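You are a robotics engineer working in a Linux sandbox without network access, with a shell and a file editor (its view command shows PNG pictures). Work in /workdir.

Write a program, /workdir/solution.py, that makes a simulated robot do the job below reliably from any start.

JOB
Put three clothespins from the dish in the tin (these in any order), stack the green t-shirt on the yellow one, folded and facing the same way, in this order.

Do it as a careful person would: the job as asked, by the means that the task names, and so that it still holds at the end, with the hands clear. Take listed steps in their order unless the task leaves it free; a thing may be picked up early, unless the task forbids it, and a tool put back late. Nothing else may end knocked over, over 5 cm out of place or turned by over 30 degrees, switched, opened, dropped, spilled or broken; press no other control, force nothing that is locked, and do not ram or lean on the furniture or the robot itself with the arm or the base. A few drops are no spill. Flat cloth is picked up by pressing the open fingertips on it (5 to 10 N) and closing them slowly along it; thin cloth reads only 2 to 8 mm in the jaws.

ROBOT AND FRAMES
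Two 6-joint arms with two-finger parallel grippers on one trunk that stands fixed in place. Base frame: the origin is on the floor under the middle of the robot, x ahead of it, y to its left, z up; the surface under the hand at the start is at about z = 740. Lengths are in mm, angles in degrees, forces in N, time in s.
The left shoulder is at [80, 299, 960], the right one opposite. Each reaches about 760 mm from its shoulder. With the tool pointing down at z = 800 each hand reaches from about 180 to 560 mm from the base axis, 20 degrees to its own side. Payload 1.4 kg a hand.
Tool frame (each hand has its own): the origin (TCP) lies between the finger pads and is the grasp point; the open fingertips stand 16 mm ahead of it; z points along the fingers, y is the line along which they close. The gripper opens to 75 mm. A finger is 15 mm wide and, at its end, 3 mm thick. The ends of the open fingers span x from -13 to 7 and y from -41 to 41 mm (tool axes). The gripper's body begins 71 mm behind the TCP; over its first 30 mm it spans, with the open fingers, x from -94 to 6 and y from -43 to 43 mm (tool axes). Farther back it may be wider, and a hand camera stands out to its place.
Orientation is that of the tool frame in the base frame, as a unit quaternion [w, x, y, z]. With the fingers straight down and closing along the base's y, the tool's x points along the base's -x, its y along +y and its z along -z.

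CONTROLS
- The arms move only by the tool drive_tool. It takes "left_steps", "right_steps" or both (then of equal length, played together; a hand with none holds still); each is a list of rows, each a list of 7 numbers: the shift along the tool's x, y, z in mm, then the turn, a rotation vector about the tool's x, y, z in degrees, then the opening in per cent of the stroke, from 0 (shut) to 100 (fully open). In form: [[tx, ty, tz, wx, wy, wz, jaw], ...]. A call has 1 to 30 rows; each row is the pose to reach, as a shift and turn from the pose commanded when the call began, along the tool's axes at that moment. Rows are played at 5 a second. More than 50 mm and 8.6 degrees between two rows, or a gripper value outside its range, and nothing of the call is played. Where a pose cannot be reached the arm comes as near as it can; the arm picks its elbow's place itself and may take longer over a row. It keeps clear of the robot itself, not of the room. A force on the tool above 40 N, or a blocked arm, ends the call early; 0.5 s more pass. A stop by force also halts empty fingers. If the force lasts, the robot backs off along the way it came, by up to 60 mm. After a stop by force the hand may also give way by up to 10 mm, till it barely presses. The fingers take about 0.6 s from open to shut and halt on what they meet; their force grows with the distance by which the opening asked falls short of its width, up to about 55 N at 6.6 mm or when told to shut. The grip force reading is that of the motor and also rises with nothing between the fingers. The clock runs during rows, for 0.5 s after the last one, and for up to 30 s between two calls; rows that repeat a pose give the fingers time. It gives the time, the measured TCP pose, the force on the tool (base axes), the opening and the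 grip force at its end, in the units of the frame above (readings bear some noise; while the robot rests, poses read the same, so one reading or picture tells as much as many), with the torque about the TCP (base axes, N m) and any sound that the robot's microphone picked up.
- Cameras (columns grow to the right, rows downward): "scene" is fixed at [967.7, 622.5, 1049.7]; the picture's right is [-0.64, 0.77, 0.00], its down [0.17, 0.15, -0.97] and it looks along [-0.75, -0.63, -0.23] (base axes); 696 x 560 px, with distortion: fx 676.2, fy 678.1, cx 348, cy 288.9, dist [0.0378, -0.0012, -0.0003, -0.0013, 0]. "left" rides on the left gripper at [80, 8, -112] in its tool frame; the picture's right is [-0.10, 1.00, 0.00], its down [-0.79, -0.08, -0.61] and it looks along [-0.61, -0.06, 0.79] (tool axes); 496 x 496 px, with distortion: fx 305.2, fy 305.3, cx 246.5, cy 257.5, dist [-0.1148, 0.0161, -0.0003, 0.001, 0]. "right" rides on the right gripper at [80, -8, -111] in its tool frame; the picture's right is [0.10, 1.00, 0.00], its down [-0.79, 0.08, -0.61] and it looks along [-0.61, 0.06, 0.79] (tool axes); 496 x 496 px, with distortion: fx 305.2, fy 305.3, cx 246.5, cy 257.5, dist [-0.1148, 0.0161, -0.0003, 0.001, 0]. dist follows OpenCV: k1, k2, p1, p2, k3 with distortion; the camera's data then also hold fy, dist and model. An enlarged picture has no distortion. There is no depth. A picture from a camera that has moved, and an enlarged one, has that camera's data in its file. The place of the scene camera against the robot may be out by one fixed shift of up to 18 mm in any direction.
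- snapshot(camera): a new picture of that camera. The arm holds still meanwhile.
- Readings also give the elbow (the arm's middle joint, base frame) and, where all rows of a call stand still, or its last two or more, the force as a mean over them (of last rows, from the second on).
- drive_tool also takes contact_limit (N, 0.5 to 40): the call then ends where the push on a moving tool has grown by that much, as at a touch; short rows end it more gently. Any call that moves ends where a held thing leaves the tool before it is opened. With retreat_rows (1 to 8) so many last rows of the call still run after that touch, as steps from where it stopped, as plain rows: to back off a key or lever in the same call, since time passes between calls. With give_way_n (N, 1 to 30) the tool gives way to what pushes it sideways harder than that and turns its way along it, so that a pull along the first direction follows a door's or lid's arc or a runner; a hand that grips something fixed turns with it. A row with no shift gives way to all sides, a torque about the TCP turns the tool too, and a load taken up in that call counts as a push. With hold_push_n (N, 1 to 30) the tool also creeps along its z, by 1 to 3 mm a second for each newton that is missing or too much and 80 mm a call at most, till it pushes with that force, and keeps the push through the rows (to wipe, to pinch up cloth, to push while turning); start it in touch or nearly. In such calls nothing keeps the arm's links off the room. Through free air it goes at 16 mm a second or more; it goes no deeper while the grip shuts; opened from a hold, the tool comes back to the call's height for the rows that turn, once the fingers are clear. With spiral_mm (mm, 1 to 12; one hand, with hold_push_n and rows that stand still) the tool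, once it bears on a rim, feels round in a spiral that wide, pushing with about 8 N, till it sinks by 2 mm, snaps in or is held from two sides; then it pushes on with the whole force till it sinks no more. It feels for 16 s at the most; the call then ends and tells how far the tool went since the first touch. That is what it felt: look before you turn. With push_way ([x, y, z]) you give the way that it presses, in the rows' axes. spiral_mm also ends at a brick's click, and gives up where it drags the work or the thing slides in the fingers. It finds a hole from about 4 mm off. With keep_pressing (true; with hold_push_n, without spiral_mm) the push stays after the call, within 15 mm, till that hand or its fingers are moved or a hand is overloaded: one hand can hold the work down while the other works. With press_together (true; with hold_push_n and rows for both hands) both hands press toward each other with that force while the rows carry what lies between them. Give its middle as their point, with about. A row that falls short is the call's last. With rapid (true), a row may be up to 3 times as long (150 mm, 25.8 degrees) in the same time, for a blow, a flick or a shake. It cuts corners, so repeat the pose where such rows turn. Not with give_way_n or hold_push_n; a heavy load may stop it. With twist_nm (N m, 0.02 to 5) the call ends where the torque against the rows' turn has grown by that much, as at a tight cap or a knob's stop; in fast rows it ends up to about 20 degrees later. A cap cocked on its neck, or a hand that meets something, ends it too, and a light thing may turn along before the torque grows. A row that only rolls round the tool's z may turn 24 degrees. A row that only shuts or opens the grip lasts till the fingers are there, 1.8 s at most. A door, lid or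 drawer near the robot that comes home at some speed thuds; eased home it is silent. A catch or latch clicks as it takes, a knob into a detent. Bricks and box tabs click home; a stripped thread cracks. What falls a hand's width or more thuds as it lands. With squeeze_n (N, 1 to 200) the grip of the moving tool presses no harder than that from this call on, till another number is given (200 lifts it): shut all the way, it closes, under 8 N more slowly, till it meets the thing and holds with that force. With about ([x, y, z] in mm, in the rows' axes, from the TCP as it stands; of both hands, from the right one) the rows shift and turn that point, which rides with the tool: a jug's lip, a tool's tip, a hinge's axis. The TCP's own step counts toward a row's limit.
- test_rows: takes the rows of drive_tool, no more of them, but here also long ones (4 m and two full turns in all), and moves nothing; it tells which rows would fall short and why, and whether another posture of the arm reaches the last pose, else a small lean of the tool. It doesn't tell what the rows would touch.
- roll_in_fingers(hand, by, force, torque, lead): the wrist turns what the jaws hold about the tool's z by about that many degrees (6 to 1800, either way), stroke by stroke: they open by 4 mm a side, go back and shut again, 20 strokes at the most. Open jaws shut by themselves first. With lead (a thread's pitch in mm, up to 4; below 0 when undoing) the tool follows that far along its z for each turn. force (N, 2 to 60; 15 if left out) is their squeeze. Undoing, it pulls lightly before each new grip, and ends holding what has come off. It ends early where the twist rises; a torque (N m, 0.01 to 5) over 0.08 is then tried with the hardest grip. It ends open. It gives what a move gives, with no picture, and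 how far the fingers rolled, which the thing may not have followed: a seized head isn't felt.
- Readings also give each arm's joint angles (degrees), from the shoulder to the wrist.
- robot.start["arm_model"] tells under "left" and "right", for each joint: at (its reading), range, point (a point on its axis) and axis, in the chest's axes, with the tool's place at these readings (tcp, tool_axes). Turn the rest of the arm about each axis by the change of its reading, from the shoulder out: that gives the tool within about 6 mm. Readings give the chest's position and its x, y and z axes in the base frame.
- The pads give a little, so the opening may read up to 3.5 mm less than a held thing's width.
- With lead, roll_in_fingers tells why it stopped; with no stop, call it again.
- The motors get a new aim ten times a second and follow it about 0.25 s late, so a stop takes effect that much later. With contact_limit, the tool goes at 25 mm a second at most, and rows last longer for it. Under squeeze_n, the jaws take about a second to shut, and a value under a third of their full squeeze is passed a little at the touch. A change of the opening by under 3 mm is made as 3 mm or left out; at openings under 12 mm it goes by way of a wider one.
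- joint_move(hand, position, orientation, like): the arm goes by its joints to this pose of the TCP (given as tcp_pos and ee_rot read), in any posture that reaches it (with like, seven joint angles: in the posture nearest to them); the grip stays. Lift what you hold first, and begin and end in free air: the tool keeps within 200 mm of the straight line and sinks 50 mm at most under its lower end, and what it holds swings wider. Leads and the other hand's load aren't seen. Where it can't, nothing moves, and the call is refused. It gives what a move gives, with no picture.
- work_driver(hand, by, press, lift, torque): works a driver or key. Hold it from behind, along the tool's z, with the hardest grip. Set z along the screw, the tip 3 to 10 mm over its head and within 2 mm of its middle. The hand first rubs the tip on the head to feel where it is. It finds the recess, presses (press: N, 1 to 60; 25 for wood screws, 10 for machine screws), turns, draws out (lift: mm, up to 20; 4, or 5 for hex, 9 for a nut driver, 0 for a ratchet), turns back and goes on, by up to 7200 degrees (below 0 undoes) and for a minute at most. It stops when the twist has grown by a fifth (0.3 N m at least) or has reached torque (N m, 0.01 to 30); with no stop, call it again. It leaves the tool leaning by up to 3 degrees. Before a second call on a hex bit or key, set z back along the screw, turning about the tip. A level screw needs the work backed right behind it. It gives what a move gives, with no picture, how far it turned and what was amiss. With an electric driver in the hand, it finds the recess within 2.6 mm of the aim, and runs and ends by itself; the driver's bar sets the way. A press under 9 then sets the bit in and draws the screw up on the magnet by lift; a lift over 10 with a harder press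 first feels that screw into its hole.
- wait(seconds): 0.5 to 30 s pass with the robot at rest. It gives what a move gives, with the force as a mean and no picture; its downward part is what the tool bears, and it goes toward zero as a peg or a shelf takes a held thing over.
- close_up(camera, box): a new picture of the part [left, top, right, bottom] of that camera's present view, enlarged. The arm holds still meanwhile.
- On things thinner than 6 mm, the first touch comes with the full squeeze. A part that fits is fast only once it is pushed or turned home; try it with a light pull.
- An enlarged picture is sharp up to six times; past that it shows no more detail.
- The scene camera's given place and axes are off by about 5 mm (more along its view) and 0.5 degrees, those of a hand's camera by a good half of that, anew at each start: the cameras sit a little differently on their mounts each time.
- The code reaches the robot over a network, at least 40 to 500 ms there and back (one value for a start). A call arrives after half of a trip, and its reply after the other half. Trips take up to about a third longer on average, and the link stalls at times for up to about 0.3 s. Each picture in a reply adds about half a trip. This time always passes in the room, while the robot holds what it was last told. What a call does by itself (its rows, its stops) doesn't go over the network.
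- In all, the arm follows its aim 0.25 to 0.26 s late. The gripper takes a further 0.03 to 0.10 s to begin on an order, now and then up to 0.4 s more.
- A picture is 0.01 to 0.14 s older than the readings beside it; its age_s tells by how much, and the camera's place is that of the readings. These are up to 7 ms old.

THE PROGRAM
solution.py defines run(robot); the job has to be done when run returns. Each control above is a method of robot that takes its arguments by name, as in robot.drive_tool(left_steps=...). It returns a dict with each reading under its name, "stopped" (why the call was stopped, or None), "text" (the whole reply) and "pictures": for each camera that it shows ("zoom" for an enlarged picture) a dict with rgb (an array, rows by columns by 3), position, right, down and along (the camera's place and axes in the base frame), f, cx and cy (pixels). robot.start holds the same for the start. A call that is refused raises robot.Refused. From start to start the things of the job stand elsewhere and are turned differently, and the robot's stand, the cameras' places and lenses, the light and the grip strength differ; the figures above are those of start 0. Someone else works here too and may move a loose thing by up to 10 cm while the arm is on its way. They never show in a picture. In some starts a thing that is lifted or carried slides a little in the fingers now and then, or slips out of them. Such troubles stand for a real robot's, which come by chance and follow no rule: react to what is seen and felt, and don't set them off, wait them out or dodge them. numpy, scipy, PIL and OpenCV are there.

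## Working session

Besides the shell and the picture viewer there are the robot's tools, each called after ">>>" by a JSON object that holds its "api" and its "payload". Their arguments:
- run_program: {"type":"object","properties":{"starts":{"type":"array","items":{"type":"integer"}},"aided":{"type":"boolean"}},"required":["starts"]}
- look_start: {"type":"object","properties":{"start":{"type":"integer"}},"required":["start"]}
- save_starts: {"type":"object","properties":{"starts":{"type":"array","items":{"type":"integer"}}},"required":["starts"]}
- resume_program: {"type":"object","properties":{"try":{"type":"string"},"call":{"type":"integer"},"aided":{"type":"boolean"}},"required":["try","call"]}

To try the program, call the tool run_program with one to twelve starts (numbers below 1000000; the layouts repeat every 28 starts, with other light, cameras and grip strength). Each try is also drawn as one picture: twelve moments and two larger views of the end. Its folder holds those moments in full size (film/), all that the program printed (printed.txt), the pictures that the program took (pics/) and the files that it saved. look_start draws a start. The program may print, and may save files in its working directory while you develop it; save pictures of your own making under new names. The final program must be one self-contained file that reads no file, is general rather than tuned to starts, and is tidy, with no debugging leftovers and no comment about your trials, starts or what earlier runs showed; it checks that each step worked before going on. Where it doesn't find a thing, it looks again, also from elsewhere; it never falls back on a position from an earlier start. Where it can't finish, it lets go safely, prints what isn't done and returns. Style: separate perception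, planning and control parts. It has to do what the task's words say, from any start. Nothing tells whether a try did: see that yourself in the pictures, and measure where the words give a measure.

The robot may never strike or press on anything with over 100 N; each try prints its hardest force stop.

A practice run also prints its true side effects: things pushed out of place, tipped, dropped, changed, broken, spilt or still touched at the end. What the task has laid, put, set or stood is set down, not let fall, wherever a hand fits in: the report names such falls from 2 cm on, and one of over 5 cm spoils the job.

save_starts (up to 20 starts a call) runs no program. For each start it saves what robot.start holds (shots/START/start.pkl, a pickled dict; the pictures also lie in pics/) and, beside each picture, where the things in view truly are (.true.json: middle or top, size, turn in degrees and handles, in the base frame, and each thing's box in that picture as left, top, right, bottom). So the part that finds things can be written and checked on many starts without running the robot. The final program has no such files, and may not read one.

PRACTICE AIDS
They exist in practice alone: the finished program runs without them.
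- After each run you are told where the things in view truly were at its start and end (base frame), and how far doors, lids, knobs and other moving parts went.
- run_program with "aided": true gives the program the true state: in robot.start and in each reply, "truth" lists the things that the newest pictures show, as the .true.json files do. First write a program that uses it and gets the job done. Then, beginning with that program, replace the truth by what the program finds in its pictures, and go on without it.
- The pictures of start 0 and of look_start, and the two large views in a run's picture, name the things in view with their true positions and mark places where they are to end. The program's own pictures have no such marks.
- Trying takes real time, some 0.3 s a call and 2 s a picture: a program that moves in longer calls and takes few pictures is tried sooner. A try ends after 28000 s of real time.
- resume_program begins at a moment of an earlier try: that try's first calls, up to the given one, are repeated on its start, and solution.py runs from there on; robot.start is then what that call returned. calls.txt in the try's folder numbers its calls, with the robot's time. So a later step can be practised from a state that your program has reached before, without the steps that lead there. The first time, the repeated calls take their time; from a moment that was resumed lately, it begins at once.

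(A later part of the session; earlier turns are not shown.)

```bash
cd /workdir; cat src/40_plan* src/50_control* src/55_skills*
```

```text
# ----------------------------------------------------------------------------
# Planning: poses of the hands, and the place to spread the shirt
# ----------------------------------------------------------------------------

# Place, lean and camera direction of the left and the right hand for surveying the table.
FIRST_VIEWPOINTS = ((((300, 170, 1060), 12, 0), ((300, -170, 1060), 12, 0)),
                    (((360, 330, 980), 0, -25), ((340, -330, 1000), 0, 0)),
                    (((400, 200, 930), 0, 35), ((380, -200, 950), 5, -45)),
                    (((380, 400, 1000), 10, -10), ((520, -330, 1070), 25, 0)),
                    (((300, 280, 1000), 20, 5), ((300, -60, 1040), 15, 30)))
MORE_VIEWPOINTS = ((((330, 460, 1020), 10, 0), ((330, -460, 1020), 10, 0)),
                   (((430, 140, 1040), 25, 20), ((430, -140, 1040), 25, -20)))


def looking(hand, point, lean=0.0, yaw=None):
    return Step(np.array(point, float), tool_axes(bearing(hand, point), lean, yaw), STROKE)


def holding(hand, point, lean, roll=0.0):
    """A shut hand that leans away from its arm's base."""
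    return Step(np.array(point, float), tool_axes(bearing(hand, point), lean) @ turn("z", roll), 0.0)


def facing(hand, spot, z, distance, lean, swing=0.0):
    """A hand whose camera looks from the side at what hangs over a spot."""
    toward = bearing(hand, spot) - SIDE[hand] * swing
    axes = tool_axes(toward, lean)
    return Step(at_height(spot - heading(toward) * distance, z) - axes @ CAMERA, axes, STROKE)


def tips_at(spot, z, axes, opening=0.0):
    return Step(at_height(spot, z) - TIP_AHEAD * axes[:, 2], axes, opening)


def resting_on(spot, z, axes, opening):
    """The fingertips over a spot, with their lowest corner at a height."""
    return tips_at(spot, z - 7 * min(axes[2, 0], 0) + abs(axes[2, 1]) * opening / 2, axes, opening)


def shifted(step, shift, opening=None):
    return Step(step.point + shift, step.axes, step.opening if opening is None else opening)


def hand_points(step):
    """Points all over the outside of a gripper and its camera."""
    shares = np.linspace(0, 1, 9)[:, None, None]
    points = [(finger[:4] + shares * (finger[4:] - finger[:4])).reshape(-1, 3) for finger in gripper_parts(step.opening)[1:]]
    points.append([(x, y * half_width, z) for x in (-94, -44, 6) for y in (-1, 0, 1)
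                   for z, half_width in ((-71, 43), (-101, 44), (-115, 54))])
    points.append(CAMERA + np.array([[x, y, z] for x in (-20, 20) for y in (-28, 28) for z in (-20, 20)]))
    return np.concatenate(points) @ step.axes.T + step.point


def is_free(hand, step, boxes, margin=7.0):
    """Whether the arm can go down to a step without touching any of the boxes."""
    if not all(reachable(hand, step.point + rise * UP, step.axes, 2) for rise in (0, 30)):
        return False
    points = hand_points(step)
    return not any(np.any((box.distance(points) < margin) & (points[:, 2] < box.top + margin)) for box in boxes)


Pinch = namedtuple("Pinch", "step spot cost")


def plan_pinch(hand, start, inward, opening, yaw, play, boxes, deepest=48, least_lean=-12):
    """The handiest pose with both fingertips level, as near to a start as it can be; None if there is none."""
    choices = sorted((abs(off) + abs(lean), yaw + off, lean)
                     for off in range(-play, play + 1, 5) for lean in range(least_lean, 52, 3))
    for depth in range(0, deepest + 1, 4):
        spot = start + inward * depth
        for cost, toward, lean in choices:
            step = resting_on(spot, TABLE_Z, tool_axes(toward, lean), opening)
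            if is_free(hand, step, boxes):
                return Pinch(step, spot, cost + 4 * depth)
    return None


def plan_tip_pinch(hand, shirt, tip, boxes, deepest=48):
    spot = shirt.inside(tip, 16)
    return plan_pinch(hand, spot, unit(spot - tip), 40.0, bearing(hand, spot), 45, boxes, deepest)


def plan_pick_up(shirt, boxes, skip=0):
    """A hand and a pinch at one of the tips that stand out the most."""
    tips = []
    for tip in sorted((shirt.tip(way) for way in COMPASS), key=lambda tip: -np.linalg.norm(tip - shirt.middle)):
        if all(np.linalg.norm(tip - other) > 40 for other in tips):
            tips.append(tip)
    plans = []
    for tip in tips:
        for hand in HANDS:
            pinch = plan_tip_pinch(hand, shirt, tip, boxes, 8)
            if pinch is not None:
                askew = abs(wrap(angle_of(tip - shirt.middle) - bearing(hand, tip)))
                plans.append((pinch.cost + max(askew - 90, 0) / 2 - np.linalg.norm(tip - shirt.middle), hand, pinch))
    if not plans:
        raise Failure("no hand reaches the t-shirt")
    return sorted(plans, key=lambda plan: plan[0])[skip % len(plans)][1:]


def plan_cross_pick_up(shirt, flat, boxes):
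    """A hand and a pinch at the sleeve on the other hand's side, which turns the shirt over when it is next laid."""
    along, across = flat.axes()
    plans = []
    for hand in HANDS:
        pinch = plan_tip_pinch(hand, shirt, shirt.tip(-SIDE[hand] * across - 0.3 * along), boxes)
        if pinch is not None:
            plans.append((pinch.cost + np.linalg.norm(pinch.spot - arm_base(hand)) / 10, hand, pinch))
    if not plans:
        raise Failure("no hand reaches a sleeve")
    return min(plans, key=lambda plan: plan[0])[1:]


def plan_pin_grip(pin, boxes):
    """A hand and its most upright pose across a pin."""
    for lean in range(0, 40, 2):
        for hand in HANDS:
            toward = bearing(hand, pin.middle)
            for yaw in sorted((pin.yaw, pin.yaw + 180), key=lambda yaw: abs(wrap(yaw - toward))):
                step = resting_on(pin.middle, TABLE_Z + 5.5, tool_axes(toward, lean, yaw), 40.0)
                if is_free(hand, step, boxes, 3.0):
                    return hand, step
    raise Failure("no hand reaches a clothespin")


def plan_pin_place(hand, tin, number):
    """The pose that sets a pin across the tin, beside the others."""
    spot = tin.place((-27, 27, 0)[number % 3], 0)
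    toward = bearing(hand, spot)
    yaw = toward + wrap(tin.yaw + 90 - toward, 180)
    return tips_at(spot, TABLE_Z + 7 + 3 * (number >= 2), tool_axes(toward, 0, yaw))


def plan_bed(scene):
    """Where the spread shirt has the most room, with its collar at the table's near edge."""
    def cost(flat):
        outline = flat.outline()
        hem = {hand: flat.place(SHIRT_LENGTH, SIDE[hand] * 146) for hand in HANDS}
        lacking = [3 * (16 - scene.tin.distance(outline).min()), (16 - scene.dish.distance(outline).min()) / 2,
                   0.3 * (scene.lane()[0] + 20 - outline[:, 1].min())]
        lacking += [np.linalg.norm(hem[hand] - arm_base(hand)) - 655 for hand in HANDS]
        if scene.basket is not None:
            lacking.append(0.6 * (80 - scene.basket.distance(outline).min()))
        return np.square(np.maximum(lacking, 0)).sum() + flat.yaw ** 2 / 2 + (flat.collar[1] - scene.lane_middle()) ** 2 / 400

    right, left = scene.lane()
    return min((Flat(np.array([max(scene.calibration.near_edge(y) - 38, 195), y]), yaw)
                for y in np.arange(right + 130, left - 200, 4) for yaw in range(-8, 9)), key=cost)


# ----------------------------------------------------------------------------
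# Control
# ----------------------------------------------------------------------------

class Arms:
    """Moves the hands along routes of steps and keeps the newest readings."""

    ROW_SHIFT, ROW_TURN, MOST_ROWS, ROWS_A_SECOND = 49.0, 8.4, 30, 5

    def __init__(self, robot):
        self.robot, self.readings = robot, robot.start
        self.aim = {hand: Step(*self.pose(hand), self.opening(hand)) for hand in HANDS}

    def pose(self, hand):
        w, x, y, z = self.readings[hand + "_ee_rot"]
        return np.array(self.readings[hand + "_tcp_pos"], float), Rotation.from_quat([x, y, z, w]).as_matrix()

    def point(self, hand):
        return self.pose(hand)[0]

    def opening(self, hand):
        return float(self.readings[hand + "_grip_width"])

    def view(self, hand):
        picture = self.robot.snapshot(camera=hand)["pictures"][hand]
        return View(hand, picture, *self.pose(hand), self.readings[hand + "_joint angles"], self.opening(hand))

    def step(self, hand, shift=(0, 0, 0), opening=None):
        """The hand's present aim, shifted or with another opening."""
        aim = self.aim[hand]
        return Step(aim.point + shift, aim.axes, aim.opening if opening is None else opening)

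    def move(self, routes, speed=240.0, rest=0, **options):
        """Follows a route of steps with each hand, in time with one another."""
        rows = [{hand: self.aim[hand] for hand in routes}]
        for leg in zip(*routes.values()):
            goals = {hand: self._settled(hand, step) for hand, step in zip(routes, leg)}
            for row in self._between(rows[-1], goals, min(speed / self.ROWS_A_SECOND, self.ROW_SHIFT)):
                row = {hand: self._settled(hand, step) for hand, step in row.items()}
                rows += self._between(rows[-1], row, self.ROW_SHIFT)
        rows = rows[1:] + rows[-1:] * rest
        for first in range(0, len(rows), self.MOST_ROWS):
            self._play(rows[first:first + self.MOST_ROWS], options)

    @staticmethod
    def _settled(hand, step):
        return step._replace(axes=within_reach(hand, step.point, step.axes))

    def _between(self, starts, goals, stride):
        turns = {hand: tilt_and_roll(hand, starts[hand], goals[hand]) for hand in goals}
        count = int(np.ceil(max(max(np.linalg.norm(goals[hand].point - starts[hand].point) / stride,
                                    np.linalg.norm(turns[hand]) / self.ROW_TURN, 1.0) for hand in goals) - 1e-6))
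        return [{hand: Step(start.point + share * (goals[hand].point - start.point),
                            start.axes @ twist(share * turns[hand] * [1, 1, 0]) @ turn("z", share * turns[hand][2]),
                            start.opening + share * (goals[hand].opening - start.opening))
                 for hand, start in starts.items()} for share in np.arange(1, count + 1) / count]

    def _play(self, rows, options):
        steps = {}
        for hand in rows[0]:
            aim = self.aim[hand]
            steps[hand + "_steps"] = [
                [*((row[hand].point - aim.point) @ aim.axes).tolist(), *twist_between(aim.axes, row[hand].axes).tolist(),
                 float(np.clip(100 * row[hand].opening / STROKE, 0, 100))] for row in rows]
        self.readings = self.robot.drive_tool(**steps, **options)
        trouble = self.readings["stopped"] or next((key for key in self.readings if "out of reach" in key), None)
        for hand, goal in rows[-1].items():
            if trouble:
                shut = self.aim[hand].opening == 0 and self.opening(hand) < 26
                goal = Step(*self.pose(hand), 0.0 if shut else self.opening(hand))
            self.aim[hand] = goal
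        if trouble:
            raise Failure(f"a move was stopped: {trouble}")


class Worker:
    """The skills that the job is made of: looking, pinching, carrying and laying cloth."""

    PRESS = 5.5             # how far under the table's top a pinch is aimed
    LEAST_CLOTH = 0.8       # the thinnest grip that holds cloth

    def __init__(self, robot):
        self.arms = Arms(robot)
        self.scene = None

    # Looking

    def survey(self):
        """Looks over the table with both hands, from more places if something is not found."""
        views = [self.arms.view(hand) for hand in HANDS]
        for viewpoints in (FIRST_VIEWPOINTS, MORE_VIEWPOINTS):
            for pair in viewpoints:
                self.arms.move({hand: [looking(hand, *pose)] for hand, pose in zip(HANDS, pair)}, rest=1)
                views += [self.arms.view(hand) for hand in HANDS]
            self.scene = Scene(views)
            if not self.scene.missing():
                return
        raise Failure("not found: " + ", ".join(self.scene.missing()))

    def view(self, hand):
        return self.scene.calibration.apply(self.arms.view(hand))

    def view_from(self, hand, point, lean=0.0, yaw=None):
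        self.arms.move({hand: [looking(hand, point, lean, yaw)]}, rest=1)
        return self.scene.calibration.refine(self.arms.view(hand))

    def look_at_shirt(self, z=TABLE_Z + 5):
        """The shirt's silhouette, from over the lane and, where part of it is out of view, from further aside."""
        views = []
        for apart in (135, 300):
            for x, height, lean in ((290, 1060, 8), (480, 1050, 22)):
                self.arms.move({hand: [looking(hand, (x, self.scene.lane_middle() + SIDE[hand] * apart, height), lean, 0)]
                                for hand in HANDS}, rest=1)
                views += [self.scene.calibration.refine(self.arms.view(hand)) for hand in HANDS]
            shirt = find_shirt(views, z)
            if shirt is not None and not (grown(shirt.mask, 3) & shirt.unseen).any():
                break
        if shirt is None:
            raise Failure("the green t-shirt is not to be seen")
        return shirt

    # Moving

    def level(self, hand, step):
        """The step to command so that the tool is truly turned as the step says."""
        joints = joint_angles(hand, step.point, step.axes)
        if joints is None:
            return step
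        error = step.axes @ turn("z", SIDE[hand] * joints[-1]) @ self.scene.calibration.error[hand][:3]
        return step._replace(axes=twist(error).T @ step.axes)

    def aside(self, hand):
        return looking(hand, (300, self.scene.lane_middle() + SIDE[hand] * 400, 1000))

    def make_room(self, working):
        for hand in HANDS:
            if hand not in working and np.linalg.norm(self.arms.aim[hand].point - self.aside(hand).point) > 5:
                self.arms.move({hand: [self.aside(hand)]})

    def holders(self):
        return [hand for hand in HANDS if self.arms.aim[hand].opening == 0 and self.arms.opening(hand) > self.LEAST_CLOTH]

    def carry(self, routes, **options):
        """Moves, and makes sure that nothing has slipped out of a hand."""
        before = self.holders()
        self.arms.move(routes, **options)
        if set(before) - set(self.holders()):
            raise Failure("the t-shirt slipped out of a hand")

    def shut(self, routes):
        """Plays closing rows; cloth that gives way in the jaws may stop them, and then they are finished."""
        try:
            self.arms.move(routes)
        except Failure:
            self.arms.move({hand: [self.arms.step(hand, UP * dz, 0.0) for dz in (-3, 0, -3, 0)] for hand in routes})

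    # Cloth on the table

    def pinch(self, pinches):
        """Presses the open fingertips on the cloth and closes them along it."""
        if any(pinch is None for pinch in pinches.values()):
            raise Failure("a hand does not reach its place on the t-shirt")
        arms, goals = self.arms, {hand: self.level(hand, pinch.step) for hand, pinch in pinches.items()}
        self.make_room(goals)
        arms.move({hand: [shifted(goal, UP * 150), shifted(goal, UP * 45)] for hand, goal in goals.items()})
        arms.move({hand: [shifted(goal, -UP * self.PRESS)] for hand, goal in goals.items()}, speed=90)
        routes = {}
        for hand, goal in goals.items():
            ease = UP * np.clip(arms.point(hand)[2] - arms.aim[hand].point[2] - self.PRESS, -4, 20)
            rub = goal.axes[:, 0] * [1.3, 1.3, 0]
            routes[hand] = [arms.step(hand, ease + rub * (-1) ** k, goal.opening * max(1 - k / 3, 0)) for k in range(1, 6)]
            routes[hand].append(arms.step(hand, ease + UP * 12, 0.0))
        self.shut(routes)
        if set(goals) - set(self.holders()):
            raise Failure("a pinch caught no cloth")

    def let_go(self, sweeps, opening=30.0):
        """Opens each hand a little, sweeps it off the cloth and draws it up and back."""
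        arms, routes = self.arms, {}
        for hand, sweep in sweeps.items():
            sweep, back = at_height(sweep, 0), arms.aim[hand].axes[:, 2] * [-1, -1, 0]
            routes[hand] = [arms.step(hand, shift, opening) for shift in (
                unit(sweep) * 3, unit(sweep) * 6, sweep * 0.6 + UP, sweep + UP * 2,
                sweep * 1.1 + UP * 32, sweep / 2 + UP * 170 + back * 90)]
        arms.move(routes)

    def fold_over(self, shifts, rise, end, sweep, opening, last_axes=None):
        """Carries the pinched cloth over in an arc and lets go."""
        routes = {}
        for hand, shift in shifts.items():
            start = self.arms.aim[hand]
            tips = start.point + TIP_AHEAD * start.axes[:, 2]
            turning = np.zeros(3) if last_axes is None else twist_between(start.axes, last_axes[hand])
            routes[hand] = []
            for phase in np.linspace(0, np.pi, 8)[1:]:
                share = (1 - np.cos(phase)) / 4 + phase / np.pi / 2
                height = rise * np.linalg.norm(shift) / 2 * np.sin(phase) + end * share
                routes[hand].append(tips_at(tips[:2] + shift * share, tips[2] + height, start.axes @ twist(turning * share)))
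        self.carry(routes, speed=170)
        self.let_go({hand: unit(shift) * sweep for hand, shift in shifts.items()}, opening)

    def push(self, box, shift):
        """Slides the pile sideways with the open fingers of the right hand."""
        hand, way = "right", box.axes()[1] * np.sign(shift @ box.axes()[1])
        start = box.middle - way * (box.size[1] / 2 + 7)
        stops = (start - way * 35, start + shift)
        poses = (tool_axes(angle_of(-way), lean) for lean in range(-8, 40, 2))
        axes = next((axes for axes in poses if all(is_free(hand, tips_at(stop, TABLE_Z + 8, axes), []) for stop in stops)), None)
        if axes is None:
            raise Failure("the pile is out of reach")

        def at(spot, height):
            return self.level(hand, tips_at(spot, TABLE_Z + height, axes, STROKE))

        self.make_room([hand])
        self.arms.move({hand: [at(stops[0], 190), at(stops[0], 60)]})
        self.arms.move({hand: [at(stops[0], 8), at(start - way * 5, 8), at(stops[1], 8)]}, speed=70, rest=1)
        self.arms.move({hand: [at(stops[1] - way * 25, 10), at(stops[1] - way * 30, 190)]})

    # Cloth in the air

    def abreast(self, middle, z, gap, lean, roll=0.0, yaw=0.0):
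        """Steps for both shut hands, side by side; roll turns them toward each other."""
        return {hand: holding(hand, at_height(middle + heading(yaw + 90) * SIDE[hand] * gap / 2, z), lean, SIDE[hand] * roll)
                for hand in HANDS}

    def carry_abreast(self, stations, **options):
        steps = [self.abreast(*station) for station in stations]
        self.carry({hand: [step[hand] for step in steps] for hand in HANDS}, **options)

    def stretch(self, middle, z, gap, lean, roll=0.0):
        """Draws the hands apart till the cloth holds them back; gives the gap at which it is just taut."""
        while gap < 560:
            self.carry_abreast([(middle, z, gap, lean, roll)])
            reached = self.arms.point("left")[1] - self.arms.point("right")[1]
            if gap - reached > 7:
                return reached - (gap - reached) / 4
            gap += 24
        raise Failure("the t-shirt does not come taut")

    def hanging_spot(self, hand):
        return np.array([450.0, np.clip(self.scene.lane_middle(), -50, 50) + 70 * SIDE[hand]])

    def hang_up(self, hand, pinch, shirt):
        """Lifts the shirt by one pinch, with the hand rolled so that the cloth hangs free of it."""
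        self.pinch({hand: pinch})
        roll = np.clip(-angle_of(at_height(shirt.middle - pinch.spot, 0) @ pinch.step.axes), -108, 108)
        spot, length = self.hanging_spot(hand), 300 if shirt.area < 60000 else 440
        self.carry({hand: [self.arms.step(hand, at_height((shirt.middle - pinch.spot) * 0.4, 150)),
                           holding(hand, at_height((shirt.middle + spot) / 2, 850 + length * 0.7), 45, roll / 2),
                           holding(hand, at_height(spot, 980 + length), 80, roll)]})

    def find_lowest(self, holder):
        """Brings the hanging shirt's end before the free hand's camera; gives its height."""
        hand, spot = OTHER[holder], self.hanging_spot(holder)
        self.carry({hand: [facing(hand, spot, 1000, 330, 65)]}, rest=2)
        for _ in range(3):
            low = lowest_height(self.view(hand), self.arms.point(holder))
            if low is not None and low < 1090:
                height = np.clip(low, 915, 1030)
                if height != low:
                    self.carry({holder: [self.arms.step(holder, UP * (height - low))]}, speed=160, rest=2)
                return height
            self.carry({holder: [self.arms.step(holder, -UP * 100)]}, speed=160, rest=3)
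        raise Failure("no t-shirt is seen to hang from the hand")

    def take_lowest(self, holder):
        """Takes the hanging shirt's lowest corner with the free hand; gives the distance between the hands."""
        hand, spot, height = OTHER[holder], self.hanging_spot(holder), self.find_lowest(holder)
        for _ in range(3):
            views = []
            for swing in (-35, 28, 0):
                self.carry({hand: [facing(hand, spot, height, 280, 75, swing)]}, rest=1)
                views.append(self.view(hand))
            corner = lowest_corner(views, self.arms.point(holder), height)
            if corner is None:
                continue
            grip = self.level(hand, Step(corner, tool_axes(bearing(hand, corner), 98), STROKE))
            ahead = grip.axes[:, 2]
            self.carry({hand: [shifted(grip, ahead * -90), shifted(grip, ahead * 4)]}, speed=130, rest=1)
            self.shut({hand: [shifted(grip, ahead * (6, 4)[k % 2], opening) for k, opening in enumerate((50, 25, 0, 0, 0))]})
            if hand in self.holders():
                return np.linalg.norm(self.arms.point(holder) - corner)
            self.carry({hand: [shifted(grip, ahead * distance) for distance in (-4, -10, -100)]})
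        raise Failure("the t-shirt's lowest corner was not caught")

    def hand_over(self, holder, length):
        """Lets the shirt hang from the other hand alone."""
        hand = OTHER[holder]
        top = at_height(self.hanging_spot(hand), min(1070 + length, 1420))
        drop = np.sqrt(max((0.88 * length) ** 2 - 180 ** 2, 0))
        self.carry({hand: [holding(hand, top, 85, SIDE[hand] * 108)],
                    holder: [holding(holder, top + [-20, SIDE[holder] * 180, -drop], 80, SIDE[holder] * 30)]})
        back = -self.arms.aim[holder].axes[:, 2]
        self.arms.move({holder: [self.arms.step(holder, back * 5, 40), self.arms.step(holder, back * 15, STROKE),
                                 self.arms.step(holder, back * 80, STROKE)]})

    def lay_toward(self, gap, depth, near, bed, roll=0.0):
        """Sets the hanging shirt's end on its bed and draws the hands toward the robot; gives where they let go."""
        right, left = np.add(self.scene.lane(), (35, -40))
        far, narrow = min(near + depth + 50, 700), min(gap, left - right)
        stations = []
        for x, height, width, lean, share in (
                (far, depth + 70, gap, 80, 1), (far, depth - 15, gap, 75, 1), (far - 70, depth - 45, gap, 65, 1),
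                (near + 110, 145, (gap + narrow) / 2, 30, 0.8), (near + 30, 80, narrow, 10, 0.6), (near, 32, narrow, 0, 0.5)):
            y = bed.place(x - bed.collar[0], 0)[1]
            if height < 150:
                y = np.clip(y, right + narrow / 2, left - narrow / 2)
            stations.append((np.array([x, y]), TABLE_Z + height, width, lean, roll * share))
        self.carry_abreast(stations, speed=200)
        ends = {hand: self.arms.point(hand)[:2] for hand in HANDS}
        self.let_go({hand: (-10, 0) for hand in HANDS}, 36.0)
        return ends

    def lay_away(self, gap, bed):
        """Sets the collar of a shirt that hangs by its hem on its bed and draws the hands away from the robot."""
        self.carry_abreast([(bed.place(along, 0), TABLE_Z + height, gap, lean, 0, bed.yaw) for along, height, lean in (
            (20, 440, 45), (30, 380, 40), (210, 200, 35), (345, 60, 35), (400, 20, 35))], speed=200)
        self.let_go({hand: heading(bed.yaw) * 12 for hand in HANDS})

    def put_down(self):
        """Sets down whatever the hands hold, in the lane, and lifts them."""
        arms, holders = self.arms, self.holders()
        for hand in set(HANDS) - set(holders):
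            arms.move({hand: [arms.step(hand, UP * 3, 40), arms.step(hand, UP * max(960 - arms.aim[hand].point[2], 6), 40)]})
        if not holders:
            return
        self.make_room(holders)
        if any(arms.aim[hand].point[2] > TABLE_Z + 50 for hand in holders):
            middle = np.array([470.0, self.scene.lane_middle()])
            high = max(1000.0, *(arms.aim[hand].point[2] for hand in holders))
            stations = [self.abreast(middle, z, 200 * (len(holders) - 1), lean) for z, lean in ((high, 50), (TABLE_Z + 80, 10))]
            arms.move({hand: [station[hand] for station in stations] for hand in holders}, speed=180)
        self.let_go({hand: (-10, 0) for hand in holders}, 50.0)
```

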